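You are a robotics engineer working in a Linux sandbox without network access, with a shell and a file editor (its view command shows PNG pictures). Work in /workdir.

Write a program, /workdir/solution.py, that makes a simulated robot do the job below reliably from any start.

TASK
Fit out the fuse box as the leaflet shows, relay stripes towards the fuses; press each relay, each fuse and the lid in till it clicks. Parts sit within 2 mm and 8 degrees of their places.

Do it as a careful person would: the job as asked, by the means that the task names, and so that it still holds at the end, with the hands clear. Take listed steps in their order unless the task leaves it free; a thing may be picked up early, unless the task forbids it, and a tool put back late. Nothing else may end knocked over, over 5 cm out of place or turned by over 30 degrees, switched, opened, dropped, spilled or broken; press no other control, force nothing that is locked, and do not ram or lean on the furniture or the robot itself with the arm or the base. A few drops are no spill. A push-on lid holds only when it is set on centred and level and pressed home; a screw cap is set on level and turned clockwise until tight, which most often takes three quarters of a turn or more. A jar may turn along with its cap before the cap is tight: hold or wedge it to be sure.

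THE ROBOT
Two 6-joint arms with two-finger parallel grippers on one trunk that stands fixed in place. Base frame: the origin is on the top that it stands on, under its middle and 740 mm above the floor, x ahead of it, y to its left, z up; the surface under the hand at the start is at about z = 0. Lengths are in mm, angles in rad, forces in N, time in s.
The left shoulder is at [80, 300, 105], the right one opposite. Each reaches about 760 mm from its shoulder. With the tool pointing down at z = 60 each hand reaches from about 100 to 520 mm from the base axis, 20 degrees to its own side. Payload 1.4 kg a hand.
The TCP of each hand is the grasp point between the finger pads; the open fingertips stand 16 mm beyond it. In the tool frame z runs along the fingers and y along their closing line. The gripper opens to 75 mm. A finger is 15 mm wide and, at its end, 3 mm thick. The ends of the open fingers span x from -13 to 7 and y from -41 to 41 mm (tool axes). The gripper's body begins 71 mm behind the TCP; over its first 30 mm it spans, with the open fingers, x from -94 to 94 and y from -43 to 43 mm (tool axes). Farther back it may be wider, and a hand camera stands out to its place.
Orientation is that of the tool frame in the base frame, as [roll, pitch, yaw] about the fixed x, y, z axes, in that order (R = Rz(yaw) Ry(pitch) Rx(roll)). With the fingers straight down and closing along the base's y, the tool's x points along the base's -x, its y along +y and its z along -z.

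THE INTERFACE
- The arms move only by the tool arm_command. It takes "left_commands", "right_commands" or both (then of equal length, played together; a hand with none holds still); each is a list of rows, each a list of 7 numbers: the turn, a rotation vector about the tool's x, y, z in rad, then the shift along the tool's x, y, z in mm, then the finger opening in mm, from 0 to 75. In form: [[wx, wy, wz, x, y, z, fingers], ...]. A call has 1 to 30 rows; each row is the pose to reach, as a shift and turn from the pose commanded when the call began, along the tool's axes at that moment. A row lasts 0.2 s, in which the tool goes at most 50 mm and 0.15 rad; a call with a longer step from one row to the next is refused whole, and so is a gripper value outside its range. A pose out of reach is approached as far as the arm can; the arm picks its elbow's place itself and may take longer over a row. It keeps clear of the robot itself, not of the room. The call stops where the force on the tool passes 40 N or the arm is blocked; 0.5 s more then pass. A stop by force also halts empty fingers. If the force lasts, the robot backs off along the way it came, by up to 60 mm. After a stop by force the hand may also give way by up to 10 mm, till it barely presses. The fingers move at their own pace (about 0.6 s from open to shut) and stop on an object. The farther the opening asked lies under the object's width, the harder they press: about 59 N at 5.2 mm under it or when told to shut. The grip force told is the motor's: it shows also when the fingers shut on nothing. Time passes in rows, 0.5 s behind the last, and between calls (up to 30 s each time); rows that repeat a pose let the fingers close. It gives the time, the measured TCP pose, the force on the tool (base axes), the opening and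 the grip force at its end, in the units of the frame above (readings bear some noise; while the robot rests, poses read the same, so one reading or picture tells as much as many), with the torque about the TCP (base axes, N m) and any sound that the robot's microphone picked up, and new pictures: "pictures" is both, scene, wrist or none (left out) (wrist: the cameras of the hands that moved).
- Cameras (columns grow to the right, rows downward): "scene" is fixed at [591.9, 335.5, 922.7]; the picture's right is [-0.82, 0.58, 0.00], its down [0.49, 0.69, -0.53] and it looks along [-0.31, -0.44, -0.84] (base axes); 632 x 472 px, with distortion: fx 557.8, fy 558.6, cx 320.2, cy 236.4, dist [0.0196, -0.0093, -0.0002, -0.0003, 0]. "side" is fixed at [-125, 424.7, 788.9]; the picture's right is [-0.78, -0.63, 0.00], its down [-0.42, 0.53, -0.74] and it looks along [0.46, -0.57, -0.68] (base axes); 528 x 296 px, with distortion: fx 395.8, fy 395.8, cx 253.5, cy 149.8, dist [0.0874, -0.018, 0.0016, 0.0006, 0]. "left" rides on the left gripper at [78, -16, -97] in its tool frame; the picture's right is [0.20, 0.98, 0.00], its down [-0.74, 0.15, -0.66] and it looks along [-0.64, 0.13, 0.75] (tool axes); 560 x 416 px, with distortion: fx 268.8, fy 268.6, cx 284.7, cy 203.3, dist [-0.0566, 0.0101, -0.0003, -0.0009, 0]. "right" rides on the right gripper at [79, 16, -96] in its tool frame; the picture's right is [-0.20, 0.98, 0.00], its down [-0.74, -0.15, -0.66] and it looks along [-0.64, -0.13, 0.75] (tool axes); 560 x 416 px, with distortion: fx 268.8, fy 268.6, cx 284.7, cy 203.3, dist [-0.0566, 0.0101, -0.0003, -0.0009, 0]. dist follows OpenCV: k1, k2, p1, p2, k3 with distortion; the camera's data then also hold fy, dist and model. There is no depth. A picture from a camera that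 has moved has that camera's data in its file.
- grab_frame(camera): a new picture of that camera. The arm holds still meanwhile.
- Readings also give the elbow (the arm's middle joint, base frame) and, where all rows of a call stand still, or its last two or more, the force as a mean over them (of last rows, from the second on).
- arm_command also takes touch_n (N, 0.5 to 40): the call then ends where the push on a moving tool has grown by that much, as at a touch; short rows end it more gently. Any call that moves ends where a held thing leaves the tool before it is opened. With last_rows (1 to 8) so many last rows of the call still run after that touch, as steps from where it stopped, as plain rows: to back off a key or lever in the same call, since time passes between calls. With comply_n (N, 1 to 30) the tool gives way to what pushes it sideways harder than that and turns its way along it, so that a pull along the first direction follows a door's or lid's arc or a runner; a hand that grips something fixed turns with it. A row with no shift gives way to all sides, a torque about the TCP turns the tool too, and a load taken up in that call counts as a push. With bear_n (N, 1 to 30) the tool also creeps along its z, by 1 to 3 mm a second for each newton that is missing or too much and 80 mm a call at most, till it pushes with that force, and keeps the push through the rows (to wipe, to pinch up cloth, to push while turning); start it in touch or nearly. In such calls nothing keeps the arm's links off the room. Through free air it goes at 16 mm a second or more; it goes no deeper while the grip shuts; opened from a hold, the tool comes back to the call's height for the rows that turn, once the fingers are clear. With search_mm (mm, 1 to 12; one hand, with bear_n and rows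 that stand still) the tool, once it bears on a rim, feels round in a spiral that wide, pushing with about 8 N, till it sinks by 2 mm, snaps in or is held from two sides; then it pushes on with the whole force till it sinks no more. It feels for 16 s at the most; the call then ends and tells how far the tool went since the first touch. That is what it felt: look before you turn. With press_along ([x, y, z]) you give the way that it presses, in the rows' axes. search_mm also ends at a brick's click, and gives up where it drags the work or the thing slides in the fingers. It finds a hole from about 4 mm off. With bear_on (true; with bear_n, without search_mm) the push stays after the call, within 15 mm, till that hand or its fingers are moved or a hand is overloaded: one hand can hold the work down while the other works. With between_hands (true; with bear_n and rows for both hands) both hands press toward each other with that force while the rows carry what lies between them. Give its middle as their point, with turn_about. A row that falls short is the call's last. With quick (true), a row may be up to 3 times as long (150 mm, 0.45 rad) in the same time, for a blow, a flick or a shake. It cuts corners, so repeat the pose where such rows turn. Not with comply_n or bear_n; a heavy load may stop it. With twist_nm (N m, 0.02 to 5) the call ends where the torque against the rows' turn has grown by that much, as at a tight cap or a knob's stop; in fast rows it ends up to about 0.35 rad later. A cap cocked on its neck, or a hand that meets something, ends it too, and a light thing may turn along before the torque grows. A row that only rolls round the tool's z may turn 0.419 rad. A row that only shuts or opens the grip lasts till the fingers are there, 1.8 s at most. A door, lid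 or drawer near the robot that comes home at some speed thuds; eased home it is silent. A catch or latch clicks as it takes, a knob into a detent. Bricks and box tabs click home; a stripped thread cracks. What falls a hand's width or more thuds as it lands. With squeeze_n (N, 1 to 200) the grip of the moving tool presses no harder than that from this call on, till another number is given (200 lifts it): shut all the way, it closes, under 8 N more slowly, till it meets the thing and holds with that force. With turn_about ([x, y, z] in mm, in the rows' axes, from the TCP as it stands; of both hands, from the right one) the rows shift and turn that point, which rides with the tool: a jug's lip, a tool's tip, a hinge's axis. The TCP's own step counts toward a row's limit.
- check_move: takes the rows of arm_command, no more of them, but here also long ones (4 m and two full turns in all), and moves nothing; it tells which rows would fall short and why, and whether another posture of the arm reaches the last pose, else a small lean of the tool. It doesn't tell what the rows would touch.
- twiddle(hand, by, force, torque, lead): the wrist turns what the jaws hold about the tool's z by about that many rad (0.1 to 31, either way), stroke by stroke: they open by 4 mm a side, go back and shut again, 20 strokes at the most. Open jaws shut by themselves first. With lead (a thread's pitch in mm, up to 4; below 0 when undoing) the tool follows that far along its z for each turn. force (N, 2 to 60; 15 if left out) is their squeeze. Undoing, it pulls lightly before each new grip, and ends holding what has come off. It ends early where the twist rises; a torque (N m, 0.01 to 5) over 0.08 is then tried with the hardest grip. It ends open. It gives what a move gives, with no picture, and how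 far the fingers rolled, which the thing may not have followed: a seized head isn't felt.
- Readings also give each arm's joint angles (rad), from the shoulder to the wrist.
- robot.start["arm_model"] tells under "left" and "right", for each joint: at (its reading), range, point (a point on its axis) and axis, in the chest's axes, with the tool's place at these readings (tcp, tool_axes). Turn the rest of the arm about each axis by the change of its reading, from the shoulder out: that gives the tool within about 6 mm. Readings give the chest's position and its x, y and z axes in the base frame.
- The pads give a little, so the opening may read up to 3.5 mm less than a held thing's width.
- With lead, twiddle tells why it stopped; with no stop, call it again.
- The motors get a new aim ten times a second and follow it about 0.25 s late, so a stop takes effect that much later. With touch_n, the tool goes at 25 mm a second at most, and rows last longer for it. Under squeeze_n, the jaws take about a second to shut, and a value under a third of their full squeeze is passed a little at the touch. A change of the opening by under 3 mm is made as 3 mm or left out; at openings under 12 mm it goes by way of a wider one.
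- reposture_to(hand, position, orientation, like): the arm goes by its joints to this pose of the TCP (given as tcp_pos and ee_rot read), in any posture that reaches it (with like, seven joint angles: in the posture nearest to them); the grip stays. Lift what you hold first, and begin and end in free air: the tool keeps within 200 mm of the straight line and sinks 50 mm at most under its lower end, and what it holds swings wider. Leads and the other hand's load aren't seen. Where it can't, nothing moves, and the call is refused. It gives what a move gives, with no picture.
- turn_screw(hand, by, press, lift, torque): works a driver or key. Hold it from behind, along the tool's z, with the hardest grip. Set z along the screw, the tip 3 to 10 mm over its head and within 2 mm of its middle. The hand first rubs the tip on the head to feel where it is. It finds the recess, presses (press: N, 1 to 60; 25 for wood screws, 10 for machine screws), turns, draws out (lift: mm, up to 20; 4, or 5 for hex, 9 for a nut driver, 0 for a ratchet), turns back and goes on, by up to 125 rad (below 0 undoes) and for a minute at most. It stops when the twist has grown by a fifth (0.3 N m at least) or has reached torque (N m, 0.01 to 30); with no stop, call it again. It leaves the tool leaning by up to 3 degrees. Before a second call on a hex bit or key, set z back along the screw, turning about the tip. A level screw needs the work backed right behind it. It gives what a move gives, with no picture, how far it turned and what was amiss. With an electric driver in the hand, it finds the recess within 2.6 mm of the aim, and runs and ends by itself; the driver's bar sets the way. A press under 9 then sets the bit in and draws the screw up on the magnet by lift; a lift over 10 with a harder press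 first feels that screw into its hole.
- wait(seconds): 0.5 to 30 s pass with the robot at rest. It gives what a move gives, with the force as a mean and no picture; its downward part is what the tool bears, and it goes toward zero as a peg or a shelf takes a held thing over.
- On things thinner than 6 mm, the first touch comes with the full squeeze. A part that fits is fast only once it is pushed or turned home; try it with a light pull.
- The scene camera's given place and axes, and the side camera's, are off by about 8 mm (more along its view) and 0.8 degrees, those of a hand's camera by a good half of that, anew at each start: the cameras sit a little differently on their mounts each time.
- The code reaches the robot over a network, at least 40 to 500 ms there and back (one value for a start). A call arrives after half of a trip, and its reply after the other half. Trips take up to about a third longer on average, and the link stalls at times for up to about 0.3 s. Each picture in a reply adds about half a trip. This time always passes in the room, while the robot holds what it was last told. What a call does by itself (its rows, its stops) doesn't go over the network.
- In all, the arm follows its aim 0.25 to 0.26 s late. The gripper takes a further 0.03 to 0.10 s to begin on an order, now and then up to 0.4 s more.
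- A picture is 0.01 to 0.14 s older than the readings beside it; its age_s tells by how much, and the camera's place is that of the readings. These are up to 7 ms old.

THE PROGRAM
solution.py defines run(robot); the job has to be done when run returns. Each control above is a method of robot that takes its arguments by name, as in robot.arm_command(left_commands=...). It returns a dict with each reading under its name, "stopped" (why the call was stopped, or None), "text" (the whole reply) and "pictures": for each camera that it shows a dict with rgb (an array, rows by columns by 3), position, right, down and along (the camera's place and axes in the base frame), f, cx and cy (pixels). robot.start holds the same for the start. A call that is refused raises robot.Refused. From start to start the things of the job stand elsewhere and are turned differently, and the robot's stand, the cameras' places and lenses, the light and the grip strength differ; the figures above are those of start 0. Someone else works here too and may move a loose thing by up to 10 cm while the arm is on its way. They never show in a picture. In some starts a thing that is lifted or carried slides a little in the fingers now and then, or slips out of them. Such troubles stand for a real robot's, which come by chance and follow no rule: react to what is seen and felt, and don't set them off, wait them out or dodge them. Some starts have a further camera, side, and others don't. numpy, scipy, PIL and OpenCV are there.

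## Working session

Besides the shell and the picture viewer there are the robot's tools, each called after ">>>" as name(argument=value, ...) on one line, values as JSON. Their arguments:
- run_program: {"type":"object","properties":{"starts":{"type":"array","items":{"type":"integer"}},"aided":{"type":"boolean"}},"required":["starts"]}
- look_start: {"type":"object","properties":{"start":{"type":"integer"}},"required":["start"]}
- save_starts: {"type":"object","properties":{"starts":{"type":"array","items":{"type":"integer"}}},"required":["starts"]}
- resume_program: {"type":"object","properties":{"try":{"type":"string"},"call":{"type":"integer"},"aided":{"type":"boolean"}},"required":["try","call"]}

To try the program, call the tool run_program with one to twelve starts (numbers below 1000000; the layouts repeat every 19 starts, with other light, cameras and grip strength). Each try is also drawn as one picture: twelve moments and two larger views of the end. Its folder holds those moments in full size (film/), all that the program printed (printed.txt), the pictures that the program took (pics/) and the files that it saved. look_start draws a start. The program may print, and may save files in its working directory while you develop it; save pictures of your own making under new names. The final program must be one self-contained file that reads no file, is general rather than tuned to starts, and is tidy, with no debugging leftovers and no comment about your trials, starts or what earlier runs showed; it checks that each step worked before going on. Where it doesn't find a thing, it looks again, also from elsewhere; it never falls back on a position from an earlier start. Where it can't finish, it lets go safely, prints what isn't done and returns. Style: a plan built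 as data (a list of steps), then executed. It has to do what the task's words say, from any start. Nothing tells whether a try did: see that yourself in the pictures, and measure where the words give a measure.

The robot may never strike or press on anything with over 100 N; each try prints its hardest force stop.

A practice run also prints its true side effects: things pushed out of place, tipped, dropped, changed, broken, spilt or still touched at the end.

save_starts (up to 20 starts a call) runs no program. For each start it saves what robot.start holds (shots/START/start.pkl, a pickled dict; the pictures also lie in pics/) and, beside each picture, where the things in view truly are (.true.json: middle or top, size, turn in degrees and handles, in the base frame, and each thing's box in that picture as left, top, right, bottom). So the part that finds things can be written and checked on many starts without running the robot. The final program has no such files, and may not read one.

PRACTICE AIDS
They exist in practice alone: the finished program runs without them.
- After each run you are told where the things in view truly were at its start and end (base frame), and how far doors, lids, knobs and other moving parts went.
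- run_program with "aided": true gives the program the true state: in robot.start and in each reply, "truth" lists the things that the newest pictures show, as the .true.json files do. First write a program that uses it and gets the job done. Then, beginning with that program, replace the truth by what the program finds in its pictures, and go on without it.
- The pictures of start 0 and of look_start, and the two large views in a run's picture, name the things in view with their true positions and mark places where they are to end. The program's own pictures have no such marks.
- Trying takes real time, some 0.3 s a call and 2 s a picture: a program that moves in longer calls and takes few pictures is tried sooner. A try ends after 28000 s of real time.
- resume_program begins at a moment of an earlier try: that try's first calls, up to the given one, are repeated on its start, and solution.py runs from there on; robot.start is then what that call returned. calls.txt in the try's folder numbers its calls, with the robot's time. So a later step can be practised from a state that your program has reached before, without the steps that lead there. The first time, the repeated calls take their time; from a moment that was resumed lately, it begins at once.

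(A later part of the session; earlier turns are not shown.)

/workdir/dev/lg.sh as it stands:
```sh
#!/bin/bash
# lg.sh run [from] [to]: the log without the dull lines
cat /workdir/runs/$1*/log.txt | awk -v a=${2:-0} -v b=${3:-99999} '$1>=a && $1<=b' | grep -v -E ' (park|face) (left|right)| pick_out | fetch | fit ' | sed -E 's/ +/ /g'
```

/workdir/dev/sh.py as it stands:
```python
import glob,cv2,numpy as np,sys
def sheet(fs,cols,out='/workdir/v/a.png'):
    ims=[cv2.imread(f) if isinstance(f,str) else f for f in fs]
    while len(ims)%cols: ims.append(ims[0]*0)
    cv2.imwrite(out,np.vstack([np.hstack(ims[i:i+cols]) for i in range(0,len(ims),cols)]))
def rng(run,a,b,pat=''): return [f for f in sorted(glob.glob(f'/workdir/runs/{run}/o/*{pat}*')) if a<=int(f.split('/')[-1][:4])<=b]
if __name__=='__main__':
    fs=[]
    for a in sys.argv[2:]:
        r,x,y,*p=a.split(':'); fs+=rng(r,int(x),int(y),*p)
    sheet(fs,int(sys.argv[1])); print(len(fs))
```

View /workdir/runs/034_start43/film.png

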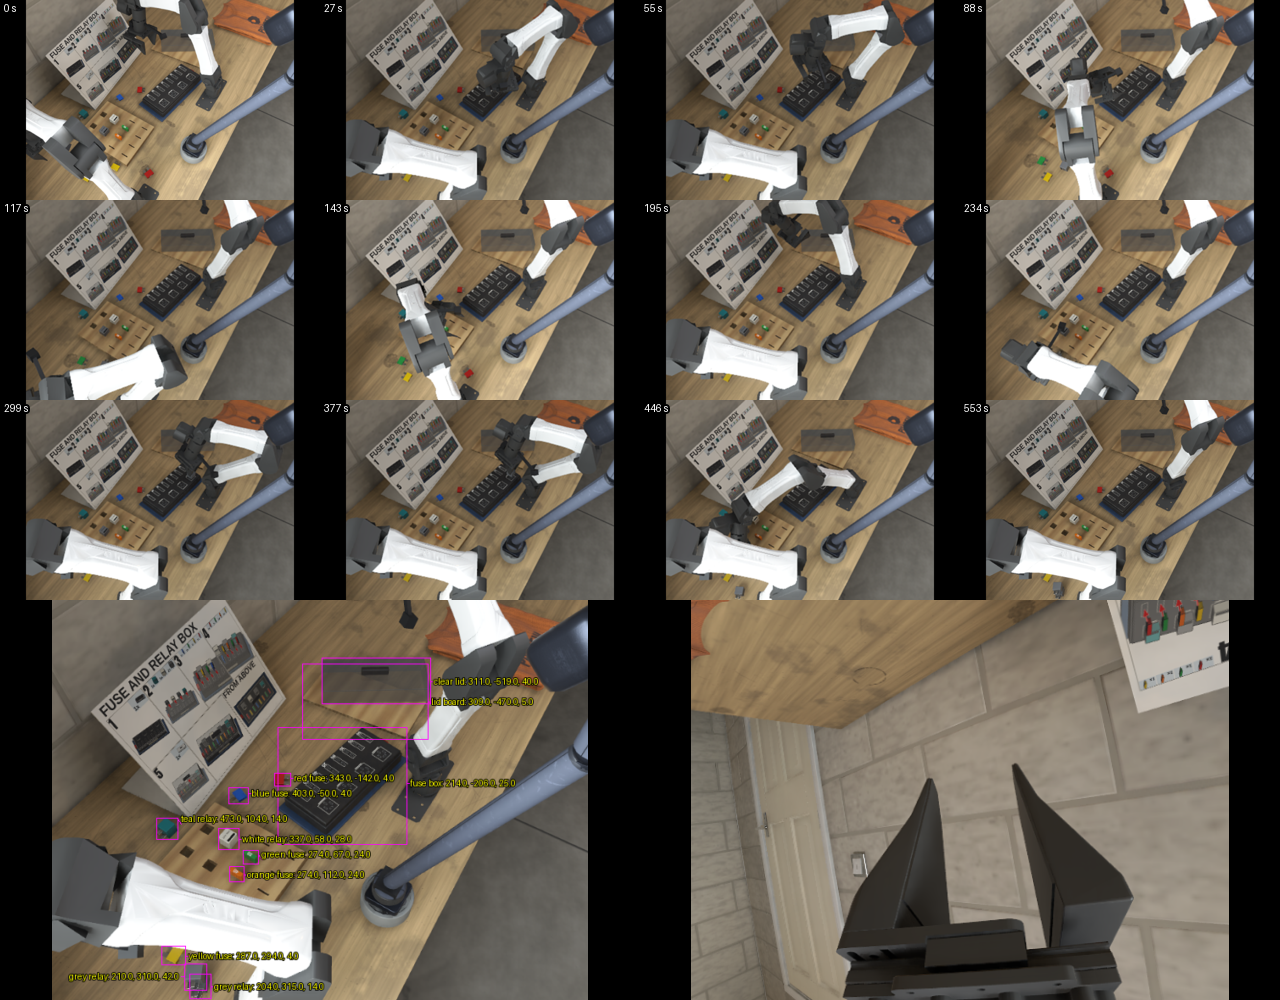

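```bash
cd /workdir; dev/lg.sh 034_start39 150 | cut -c1-200 | grep -v -E 'no place to look| at \[|peck|felt|-> \[' | head -120
```

```text
 165 370.4 !! arm_command stopped: None heard: snap
 167 374.5 let_go right [ 0. 0. 0. -93. 30. 0.]
 169 377.2 === STEP 2 relay 2, white
 169 377.2 inspect <white [386.4 107.1 33. ] z[-0. 0. 1.] fit0.97>
 174 386.2 -> <white [386.7 106.5 33. ] z[ 0. -0. 1.] fit1.00>
 174 386.2 -> <white [386.7 106.5 33. ] z[ 0. -0. 1.] fit1.00>
 175 390.0 pick <white [386.7 106.5 33. ] z[ 0. -0. 1.] fit1.00> <grip left w28 o42 ready0 s6.9>
 177 395.9 follow moved [ 0. 0. 0.2 -2.4 0.3 -0. ] <white [387. 109. 33.] z[-0. -0. 1.] fit1.00> true white relay [387. 108. 28.]
 179 403.7 shut left <white [387. 109. 33.] z[-0. -0. 1.] fit1.00> [ 0. 0. -90.3 387. 109. 20. ] 28.00
 182 406.6 lay_down left
 187 418.0 inspect <white [241.9 285.8 14. ] z[-0. 1. 0.] fit1.00>
 189 420.3 -> <white [240.3 284.8 14. ] z[-0. 1. 0.] fit0.58>
 189 420.3 -> <white [240.3 284.8 14. ] z[-0. 1. 0.] fit0.58>
 191 423.0 pick <white [240.3 284.8 14. ] z[-0. 1. 0.] fit0.58> <grip left w28 o42 ready1 s6.7>
 195 431.9 follow moved [-0.2 -0. -0. 0. 1.9 2.7] <white [242.2 287.4 14. ] z[-0. 1. -0.] fit0.58> true white relay [241. 280. 14.]
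 197 440.0 shut left <white [242.2 287.4 14. ] z[-0. 1. -0.] fit0.58> [-69.1 -69.4 -69.1 242.3 274.4 14. ] 28.00
 200 442.9 hand_over [ 0. 0. 0. -31. 30. 0.]
 200 442.9 offer [ 0. 0. 0. -31. 30. 0.]
 208 457.2 offered moved [ 0. -0. 0. 1.7 1.3 -2.2] share 0.83 [ 0. 0. -0. 0.9 -0.4 0.4]
 208 457.2 -> ([119.3 119.3 -15.7 0. 3.6 28.5] [ 70.3 8.4 -116.3 288.7 -2.4 74.2])
 209 461.8 shut right <white [ 6.6 -0.1 7.8] z[ 1. -0. 0.] fit1.00> [ 70.3 8.4 -116.3 288.7 -2.4 74.2] 28.00
 215 469.0 insert right [ 0. 0. 0. -31. 30. 0.]
 215 469.0 hover right [ 0. 0. 0. -31. 30. 0.]
 273 589.5 hover right [ 0. 0. 0. -31. 30. 0.]
 331 706.6 TROUBLE the white relay doesn't go in
 331 706.6 recover
 331 706.6 lay_down right
 335 714.6 inspect <white [251.6 -15.7 14. ] z[-1. -0. 0.] fit1.00>
 340 723.5 -> <white [243.5 -22.7 14. ] z[-0.9 -0.4 -0. ] fit0.82>
 340 723.5 -> <white [243.5 -22.7 14. ] z[-0.9 -0.4 -0. ] fit0.82>
 341 726.9 pick <white [243.5 -22.7 14. ] z[-0.9 -0.4 -0. ] fit0.82> <grip left w28 o42 ready1 s6.7>
 343 729.0 follow moved [ 1.3 0. -0. -0. 0.6 -1.9] <white [245.2 -21.7 14. ] z[-0.9 -0.4 -0. ] fit0.82> true white relay [250. -20. 14.]
 345 737.0 shut left <white [245.2 -21.7 14. ] z[-0.9 -0.4 -0. ] fit0.82> [ 18.9 -88.5 18.9 257. -16.4 14. ] 28.00
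 348 740.0 hand_over [ 0. 0. 0. -31. 30. 0.]
 348 740.0 offer [ 0. 0. 0. -31. 30. 0.]
 356 754.1 offered moved [ 0. -0. 0. 7.1 0.2 -2. ] share 0.51 [-0. -0. 0. -0.1 -0.2 0.3]
 356 754.1 -> ([119.3 119.3 -15.7 0. 3.6 28.5] [ 73. -4. -116.4 276.8 -10.3 75.1])
 357 758.7 shut right <white [ 7.9 0.1 10.6] z[ 1. -0. -0.] fit1.00> [ 73. -4. -116.4 276.8 -10.3 75.1] 28.00
 363 766.1 insert right [ 0. 0. 0. -31. 30. 0.]
 363 766.1 hover right [ 0. 0. 0. -31. 30. 0.]
 428 898.8 hover right [ 0. 0. 0. -31. 30. 0.]
 430 900.2 TROUBLE the white relay has left the fingers
 430 900.2 recover
 430 900.2 look_again
 430 900.2 look_around left ()
 463 959.2 look_around right list13
 500 1036.5 find_box right
 502 1039.1 view_box right pic 8
 502 1039.1 -> True
 502 1039.1 take_stock list25
 502 1039.1 inspect <white [ 390.2 -205.4 14. ] z[ 0. -1. 0.] fit0.68>
 507 1075.0 -> <white [ 389.2 -214.4 24. ] z[-0. -0. 1.] fit0.76>
 507 1075.0 -> <white [ 389.2 -214.4 24. ] z[-0. -0. 1.] fit0.76>
 511 1084.0 pick <white [ 389.2 -214.4 24. ] z[-0. -0. 1.] fit0.76> <grip right w28 o42 ready0 s7.0>
 514 1087.8 follow moved [ 0. 0. 0.3 0.1 -2.1 -0. ] <white [ 389. -212.3 24. ] z[-0. 0. 1.] fit0.76> true white relay [ 390. -214. 19.]
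 516 1095.6 shut right <white [ 389. -212.3 24. ] z[-0. 0. 1.] fit0.76> [ 0. -0. -178. 389. -212.3 11. ] 28.00
 519 1099.2 lay_down right
 524 1110.4 inspect <white [156.7 -33.9 14. ] z[-0.5 -0.9 0. ] fit1.00>
 529 1119.0 -> <white [155.4 -33.9 14. ] z[-0.5 -0.8 -0. ] fit0.77>
 529 1119.0 -> <white [155.4 -33.9 14. ] z[-0.5 -0.8 -0. ] fit0.77>
 531 1124.2 pick <white [155.4 -33.9 14. ] z[-0.5 -0.8 -0. ] fit0.77> <grip left w28 o42 ready1 s6.0>
 534 1130.0 follow moved [-0.1 0. 0. -0. 0.4 -0.8] <white [155.6 -33.1 14. ] z[-0.5 -0.8 -0. ] fit0.77> true white relay [159. -30. 14.]
 536 1138.1 shut left <white [155.6 -33.1 14. ] z[-0.5 -0.8 -0. ] fit0.77> [ 44.3 -81.9 44.3 162.7 -22.2 14. ] 28.00
 539 1141.0 hand_over [ 0. 0. 0. -31. 30. 0.]
 539 1141.0 offer [ 0. 0. 0. -31. 30. 0.]
 545 1149.4 offered moved [ 0. 0. -0. 0.2 -0.1 0. ] share 0.75 [ 0. 0. -90. 0. 0. -0.]
 554 1164.6 offered moved [-0. 0. -0. 0.1 -0.6 -0.3] share 0.90 [ 0. 0. -0. -0. 0. -0.]
 554 1164.6 -> ([-178.5 0. 23.5 3.6 -0. 28.5] [ 45. -29.8 -20.3 223.3 -8.5 117.1])
 555 1169.2 shut right <white [-7. -0.1 12.6] z[-0.9 -0. 0.4] fit1.00> [ 45. -29.8 -20.3 223.3 -8.5 117.1] 28.00
 561 1178.2 insert right [ 0. 0. 0. -31. 30. 0.]
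 561 1178.2 hover right [ 0. 0. 0. -31. 30. 0.]
 573 1206.7 !! arm_command stopped: None heard: snap
 575 1210.8 let_go right [ 0. 0. 0. -31. 30. 0.]
 577 1213.4 === STEP 3 relay 3, grey
 577 1213.4 inspect <grey [530.4 156. 14. ] z[ 0.6 0.8 -0. ] fit0.81>
 582 1220.6 -> <grey [529.1 152.2 14. ] z[0.6 0.8 0. ] fit0.70>
 582 1220.6 -> <grey [529.1 152.2 14. ] z[0.6 0.8 0. ] fit0.70>
 583 1222.3 pick <grey [529.1 152.2 14. ] z[0.6 0.8 0. ] fit0.70> <grip left w28 o42 ready1 s5.4>
 586 1230.5 follow moved [ 1.3 0. -0. -0. 0.1 2.3] <grey [530.2 154.2 14. ] z[0.6 0.8 0. ] fit0.70> true grey relay [526. 150. 14.]
 588 1238.5 shut left <grey [530.2 154.2 14. ] z[0.6 0.8 0. ] fit0.70> [-93.2 -50. -93.2 523. 143.4 14. ] 28.00
 591 1241.5 hand_over [ 0. 0. 0. 31. 30. 0.]
 591 1241.5 offer [ 0. 0. 0. 31. 30. 0.]
 598 1257.3 offered moved [-0. -0. 0. -1.7 0.2 0.1] share 0.75 [-0. 0. -0. 1. -0.2 0.1]
 598 1257.3 -> ([119.3 119.3 -15.7 0. 3.6 28.5] [ 62.9 14.6 -109. 260.7 -0.9 109.1])
 599 1261.9 shut right <grey [ 8.1 0.2 12.8] z[1. 0. 0.2] fit1.00> [ 62.9 14.6 -109. 260.7 -0.9 109.1] 28.00
 605 1269.5 insert right [ 0. 0. 0. 31. 30. 0.]
 605 1269.5 hover right [ 0. 0. 0. 31. 30. 0.]
 617 1295.7 !! arm_command stopped: None heard: snap
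 619 1299.8 let_go right [ 0. 0. 0. 31. 30. 0.]
 621 1302.4 === STEP 4 relay 4, teal
 621 1302.4 inspect <teal [337.3 301.6 14. ] z[-0.5 0.9 -0. ] fit0.83>
 626 1310.9 -> <teal [336.1 298. 14. ] z[-0.5 0.9 0. ] fit0.76>
 626 1310.9 -> <teal [336.1 298. 14. ] z[-0.5 0.9 0. ] fit0.76>
 627 1312.7 pick <teal [336.1 298. 14. ] z[-0.5 0.9 0. ] fit0.76> <grip left w28 o42 ready1 s6.7>
 629 1317.4 follow moved [-0.6 -0. -0. -0. 1.2 2.5] <teal [336.1 300.8 14. ] z[-0.5 0.9 0. ] fit0.76> true teal relay [338. 296. 14.]
 631 1325.4 shut left <teal [336.1 300.8 14. ] z[-0.5 0.9 0. ] fit0.76> [-48. -80.4 -48. 342.3 289.4 14. ] 28.00
 634 1328.4 hand_over [ 0. 0. 0. 93. 30. 0.]
 634 1328.4 offer [ 0. 0. 0. 93. 30. 0.]
 641 1341.9 offered moved [ 0. -0. 0. -0.5 0.6 -0.7] share 0.57 [-0. 0. 0. -0.1 -0.2 0.3]
 641 1341.9 -> ([119.3 119.3 -15.7 0. 3.6 28.5] [ 70.8 -36.1 -111. 339.9 -6. 94.8])
 642 1346.5 shut right <teal [ 7.3 -0.1 8.6] z[1. 0. 0.] fit1.00> [ 70.8 -36.1 -111. 339.9 -6. 94.8] 28.00
 648 1353.9 insert right [ 0. 0. 0. 93. 30. 0.]
 648 1353.9 hover right [ 0. 0. 0. 93. 30. 0.]
 649 1356.0 !! INJECTED DROP ('hover', 1, 0.3621710602671536) right teal [341.3 -70.5 89.3]
 651 1358.5 TROUBLE stopped on the way: the held thing left the tool
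 651 1358.5 recover
 651 1358.5 look_again
 651 1358.5 look_around left ()
 678 1406.2 look_around right list11
 706 1466.2 find_box right
 709 1470.4 view_box right pic 8
 709 1470.4 -> True
 709 1470.4 take_stock list22
 709 1470.4 inspect <teal [313.8 -2.5 14. ] z[-0.6 0.8 0. ] fit0.66>
 714 1495.5 -> <teal [315.6 -3.5 14. ] z[-0.6 0.8 0. ] fit0.69>
 714 1495.5 -> <teal [315.6 -3.5 14. ] z[-0.6 0.8 0. ] fit0.69>
 715 1498.3 pick <teal [315.6 -3.5 14. ] z[-0.6 0.8 0. ] fit0.69> <grip left w28 o42 ready1 s6.1>
 717 1502.3 follow moved [ 1.2 0. -0. -0. 0.6 1.7] <teal [314.8 -2. 14. ] z[-0.6 0.8 0. ] fit0.69> true teal relay [316. -3. 19.]
 719 1510.2 shut left <teal [314.8 -2. 14. ] z[-0.6 0.8 0. ] fit0.69> [-38.8 -83.8 -38.8 323.2 -11.9 14. ] 28.00
 722 1513.2 hand_over [ 0. 0. 0. 93. 30. 0.]
```

```bash
cd /workdir; dev/lg.sh 034_start39 208 273 | cut -c1-150 | head -75; python3 dev/sh.py 5 034_start39:200:262
```

```text
 208 457.2 offered moved [ 0. -0. 0. 1.7 1.3 -2.2] share 0.83 [ 0. 0. -0. 0.9 -0.4 0.4]
 208 457.2 -> ([119.3 119.3 -15.7 0. 3.6 28.5] [ 70.3 8.4 -116.3 288.7 -2.4 74.2])
 209 461.8 shut right <white [ 6.6 -0.1 7.8] z[ 1. -0. 0.] fit1.00> [ 70.3 8.4 -116.3 288.7 -2.4 74.2] 28.00
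 215 469.0 held white moved [-0. 0. 0. -1.1 0. -0.8] share 0.81 at [278.2 -7.6 82.2] true white relay [282. -5. 80.]
 215 469.0 insert right [ 0. 0. 0. -31. 30. 0.]
 215 469.0 hover right [ 0. 0. 0. -31. 30. 0.]
 217 473.1 held white moved [-0. 0. 0. 0.1 -0.1 0.1] share 0.85 at [ 390.4 -151.4 120.9] true white relay [ 389. -152. 116.]
 218 477.1 at [0.4 0.2 7.3] deg [ 0.1 -0.2 0.1] F [-0.3 -0.5 -0.7]
 219 477.1 held white moved [-0. -0. 0. -0.3 0. -0.2] share 0.78 at [ 390.3 -151.1 81.8] true white relay [ 390. -152. 77.]
 219 477.1 -> [ 0. -0.2 -174.5 390.1 -150.9 61.3]
 219 477.1 peck right [ 0. -0.2 -174.5 390.1 -150.9 61.3] [2.2 2.2]
 220 478.7 at [1. 5.8 1.8] deg [ 0.2 -0.4 -0.7] F [4.1 2.5 1.3]
 221 483.4 at [ 2.6 2. -0.9] deg [-0. 0.1 0. ] F [1.4 0.2 3.3]
 222 483.4 held white moved [ 0. -0. -0. -3.5 -0.3 -2.5] share 0.49 at [ 387.8 -150.4 76.7] true white relay [ 388. -154. 69.]
 222 483.4 felt [ 1.5 -3.5 -0. ] mouth moved [0.8 2.8 2.4]
 222 483.4 peck right [ 0. -0.2 -174.4 389.6 -153.7 63.7] [0. 0.]
 223 485.0 at [0.2 4.5 1.5] deg [ 0.1 -0.1 -0.7] F [-1. 1. -1.2]
 224 489.6 at [ 1.1 0.1 -0.1] deg [-0.1 0.2 -0.1] F [6. 0.6 4. ]
 225 491.7 at [ 1.7 0.7 -0.9] deg [ 0.1 -0. -0.1] F [ 0.8 -0.3 7. ]
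 226 493.8 at [ 1.2 0.5 -0.1] deg [ 0.1 -0. -0.2] F [ 0.4 -0.6 3.2]
 227 493.8 held white moved [-0. -0. -0. -1. -0. -0.8] share 0.49 at [ 388.5 -153.6 77.6] true white relay [ 389. -159. 69.]
 227 493.8 felt [ 0.6 -1.4 0. ] mouth moved [0.5 1.1 0.9]
 227 493.8 peck right [ -0.1 -0.2 -174.4 389.2 -154.9 64.6] [-0.2 0.5]
 228 495.4 at [-0.9 4.6 3.1] deg [ 0.1 0. -0.9] F [-1.8 -0.8 -0.5]
 229 500.0 at [0.1 0.5 0. ] deg [ 0. -0.1 0. ] F [0.9 0.5 2.5]
 230 502.1 at [ 0.9 0.6 -0.7] deg [ 0. -0.1 0. ] F [-1. -1. 7.8]
 231 504.2 at [0.5 0.2 0. ] deg [0. 0. 0.] F [0.4 0.5 1.9]
 232 504.2 held white moved [-0. 0. -0. -0.3 -0.1 -0.2] share 0.44 at [ 388.8 -154.9 77.9] true white relay [ 389. -160. 69.]
 232 504.2 felt [ 0.6 -1.1 0. ] mouth moved [-0.2 1.1 0.3]
 232 504.2 peck right [ 0. -0.2 -174.5 389.6 -156. 64.9] [-0.4 0.7]
 233 505.8 at [-0.6 4.7 2.2] deg [ 0.1 -0.3 -0.6] F [-0.2 0.2 -1. ]
 234 510.4 at [-0.1 0.5 0. ] deg [-0. -0.1 -0.1] F [3.1 1.1 5.2]
 235 512.5 at [ 0.8 0.3 -0.8] deg [ 0.1 -0.4 -0. ] F [ 0.3 -0.7 8.6]
 236 514.6 at [ 0.5 0. -0.1] deg [0.1 0.1 0.1] F [0.4 0. 2.5]
 237 514.6 held white moved [-0. 0. 0. -0.4 -0.1 -0.3] share 0.53 at [ 389.2 -155.7 78.2] true white relay [ 389. -161. 69.]
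 237 514.6 felt [-0.1 -0.2 -0. ] mouth moved [ 0.5 -0. 0.3]
 237 514.6 peck right [ -0.1 -0.3 -174.3 389.1 -156. 65.2] [-0.1 1.1]
 238 516.2 at [-0.5 5.4 2.1] deg [ 0.2 -0.3 -0.7] F [-1.3 -0.6 -1.3]
 239 520.9 at [0.4 0.9 0. ] deg [-0.1 -0.1 -0. ] F [ 1.1 -0.9 3.5]
 240 522.9 at [ 0.9 1.1 -0.5] deg [ 0.1 -0.1 -0.1] F [-2.2 -1.3 6.3]
 241 525.0 at [ 0.3 0.6 -0.1] deg [-0. 0. -0.] F [0.8 0. 2.8]
 242 525.0 held white moved [-0. 0. 0. -0.2 -0.1 -0.2] share 0.58 at [ 388.9 -156.4 78.4] true white relay [ 389. -162. 69.]
 242 525.0 felt [0.5 0.1 0. ] mouth moved [-0.3 0.3 0.2]
 242 525.0 peck right [ -0. -0.1 -174.4 389.4 -156.3 65.4] [-0.8 1.4]
 243 526.6 at [-0.9 5.1 1.3] deg [ 0.2 -0.2 -0.7] F [-1.8 0.3 -1.1]
 244 531.3 at [-1. 1. 0.2] deg [-0.1 0.1 -0.2] F [1.4 1.4 3.9]
 245 533.3 at [ 0.1 0.2 -0.4] deg [-0. -0.1 -0.1] F [1.4 0. 8.8]
 246 535.4 at [-0.4 0.4 0.2] deg [ 0.1 0.1 -0.2] F [1.6 0.2 2.9]
 247 535.4 held white moved [-0. 0. 0. 0. -0.2 0. ] share 0.49 at [ 390. -156.6 78.5] true white relay [ 389. -162. 69.]
 247 535.4 felt [-0.7 0.1 -0. ] mouth moved [0.1 0.3 0.2]
 247 535.4 peck right [ -0.1 -0.1 -174.3 389.4 -156.6 65.5] [-0.5 1.9]
 248 537.0 at [-0.7 6.3 1.7] deg [ 0.2 -0.2 -0.8] F [-0.6 0.9 -1.2]
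 249 541.7 at [-1.1 1.1 0.1] deg [-0.2 0.1 -0. ] F [1.3 0.6 4.6]
 250 543.7 at [-0.3 1. -0.9] deg [-0.1 -0. 0.1] F [-0.6 0.3 7.4]
 251 545.8 at [-0.7 0.8 -0.2] deg [-0.1 0.3 0.1] F [ 1.1 -0.6 2.3]
 252 545.8 held white moved [-0. -0. 0. -0. 0. -0.] share 0.51 at [ 390.1 -157.3 78.4] true white relay [ 390. -163. 69.]
 252 545.8 felt [-0.8 1. 0. ] mouth moved [ 0.2 -0.3 -0.1]
 252 545.8 peck right [ -0.1 -0.2 -174.4 389.2 -156.4 65.4] [-0.1 1.8]
 253 547.5 at [-0.3 4.1 1.7] deg [ 0. 0. -0.5] F [-1.5 0.4 -1. ]
 254 552.2 at [-0.1 0.5 0.3] deg [-0.1 0.2 0. ] F [3.6 0.6 4.3]
 255 554.3 at [ 0.5 0.7 -0.6] deg [ 0. -0.1 0.1] F [-1.3 -0.3 8. ]
 256 556.3 at [-0. 0.8 0.1] deg [ 0.1 0.1 -0.1] F [0. 0.3 2.3]
 257 556.3 held white moved [-0. -0. 0. -0. 0.1 -0. ] share 0.50 at [ 389.2 -157.1 78.5] true white relay [ 389. -162. 69.]
 257 556.3 felt [0.2 0.4 0. ] mouth moved [-0.1 0.4 0.1]
 257 556.3 peck right [ 0. -0.3 -174.5 389.3 -156.7 65.5] [-0.6 0.3]
 258 557.9 at [-1.3 3.1 3. ] deg [-0. 0.1 -0.3] F [-1.5 -0.1 -1. ]
 259 562.6 at [0.1 0.1 0.1] deg [ 0. -0. -0.1] F [0.8 0.7 3.6]
 260 564.7 at [ 1. -0.2 -0.7] deg [-0.1 -0.2 0. ] F [-0.4 -1. 8.5]
 261 566.7 at [ 0.4 -0.2 0. ] deg [-0. 0. 0.1] F [-0.2 -0.5 2.8]
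 262 566.7 held white moved [-0. 0. -0. 0.2 0. 0.1] share 0.57 at [ 388.9 -156.6 78.3] true white relay [ 388. -162. 69.]
 262 566.7 felt [ 0.5 0.2 -0. ] mouth moved [-0. -0.3 -0.2]
 262 566.7 peck right [ -0. -0.2 -174.3 389.4 -156.5 65.3] [-0.7 0.1]
 263 568.3 at [-0.7 4.3 1.7] deg [ 0. 0. -0.5] F [-1.3 -1. -1.3]
 264 573.0 at [-0.4 -0.1 0.1] deg [-0.1 0. -0.1] F [1.1 0. 4.3]
 265 575.1 at [-0.1 -0.1 -0.7] deg [ 0. -0.3 -0.1] F [ 0.2 -0.3 8.3]
15
```

View /workdir/v/a.png

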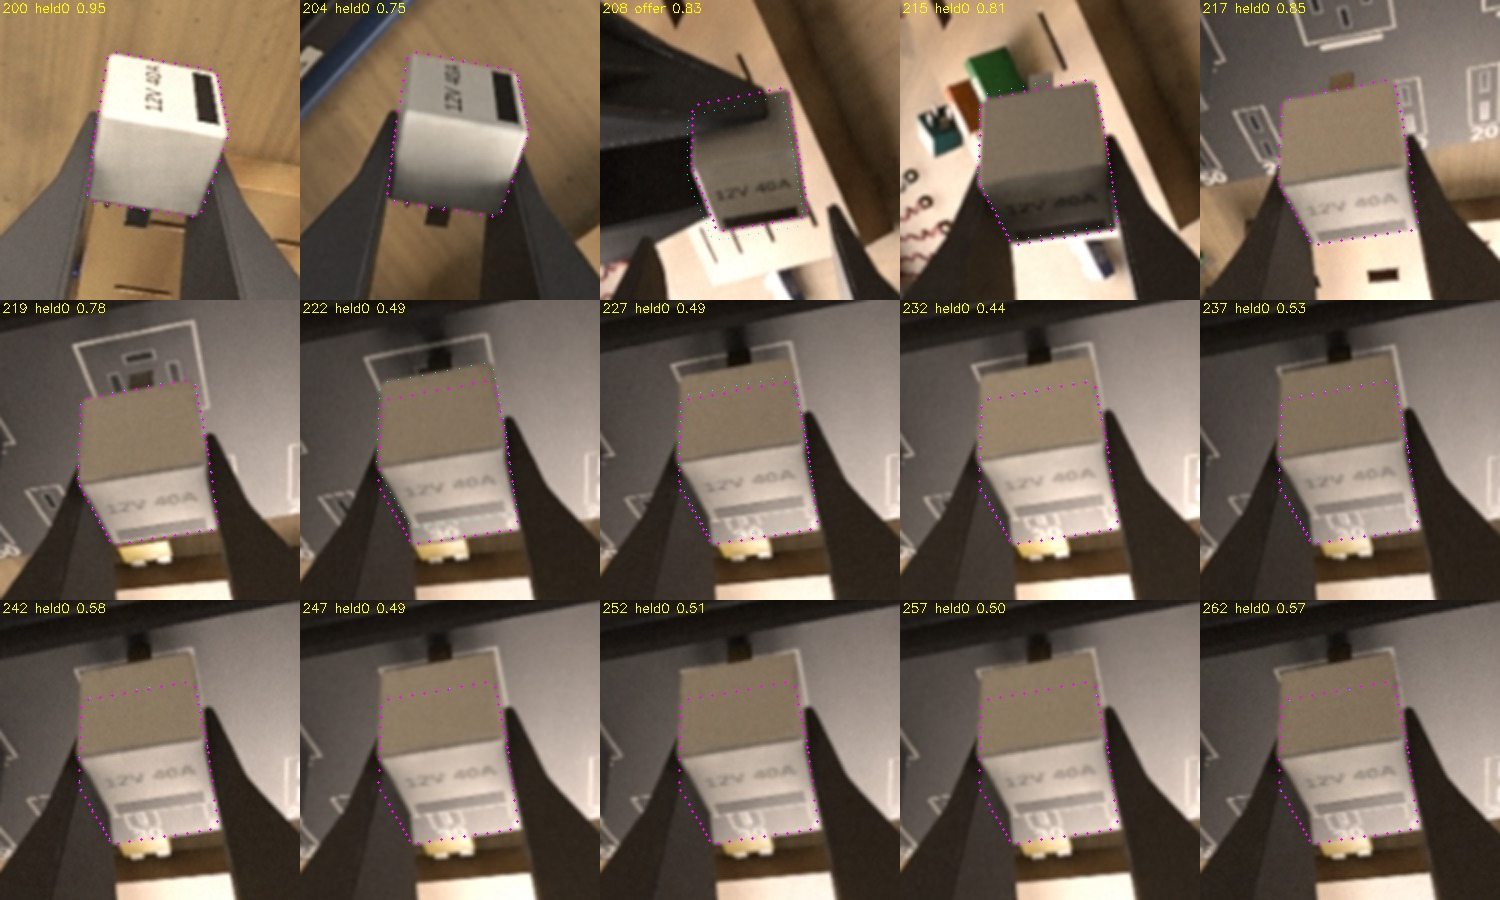

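```bash
cd /workdir; ls; wc -l src/*.py; cat solution.py; cat dev/e.sh; cat dev/build.sh; ls runs | tail -20
```

```text
dev
dump.py
mont.py
pics
runs
shots
solution.py
src
start0
states
t.py
t2.py
t2b.py
t3.py
t4.py
v
   145 src/a_geo.py
    31 src/b_facts.py
   277 src/c_sight.py
   234 src/c_thing.py
   143 src/d_arm.py
   161 src/e_room.py
   213 src/f_rig.py
   188 src/g_scene.py
   191 src/h_plan.py
   277 src/i_bench.py
   427 src/j_job.py
  2287 total
import sys
sys.path.insert(0,'/workdir/dev')
import wrap
def run(robot): wrap.main(robot,tries=5,drops=2)
#!/bin/bash
# runs an edit script from stdin, then builds
cd /workdir/dev; (echo "from ed import *"; cat) > /tmp/edit.py; PYTHONPATH=. python3 /tmp/edit.py && ./build.sh
#!/bin/bash
cd /workdir; cat src/[a-z]_*.py > dev/lib.py; python3 -m pyflakes dev/lib.py 2>/dev/null; python3 -c "import sys; sys.path.insert(0,'dev'); import lib"
032_start27
032_start28
033_start29
033_start30
033_start31
033_start32
033_start33
033_start34
033_start35
033_start36
033_start37
034_start38
034_start39
034_start40
034_start41
034_start42
034_start43
034_start44
034_start45
034_start47
```

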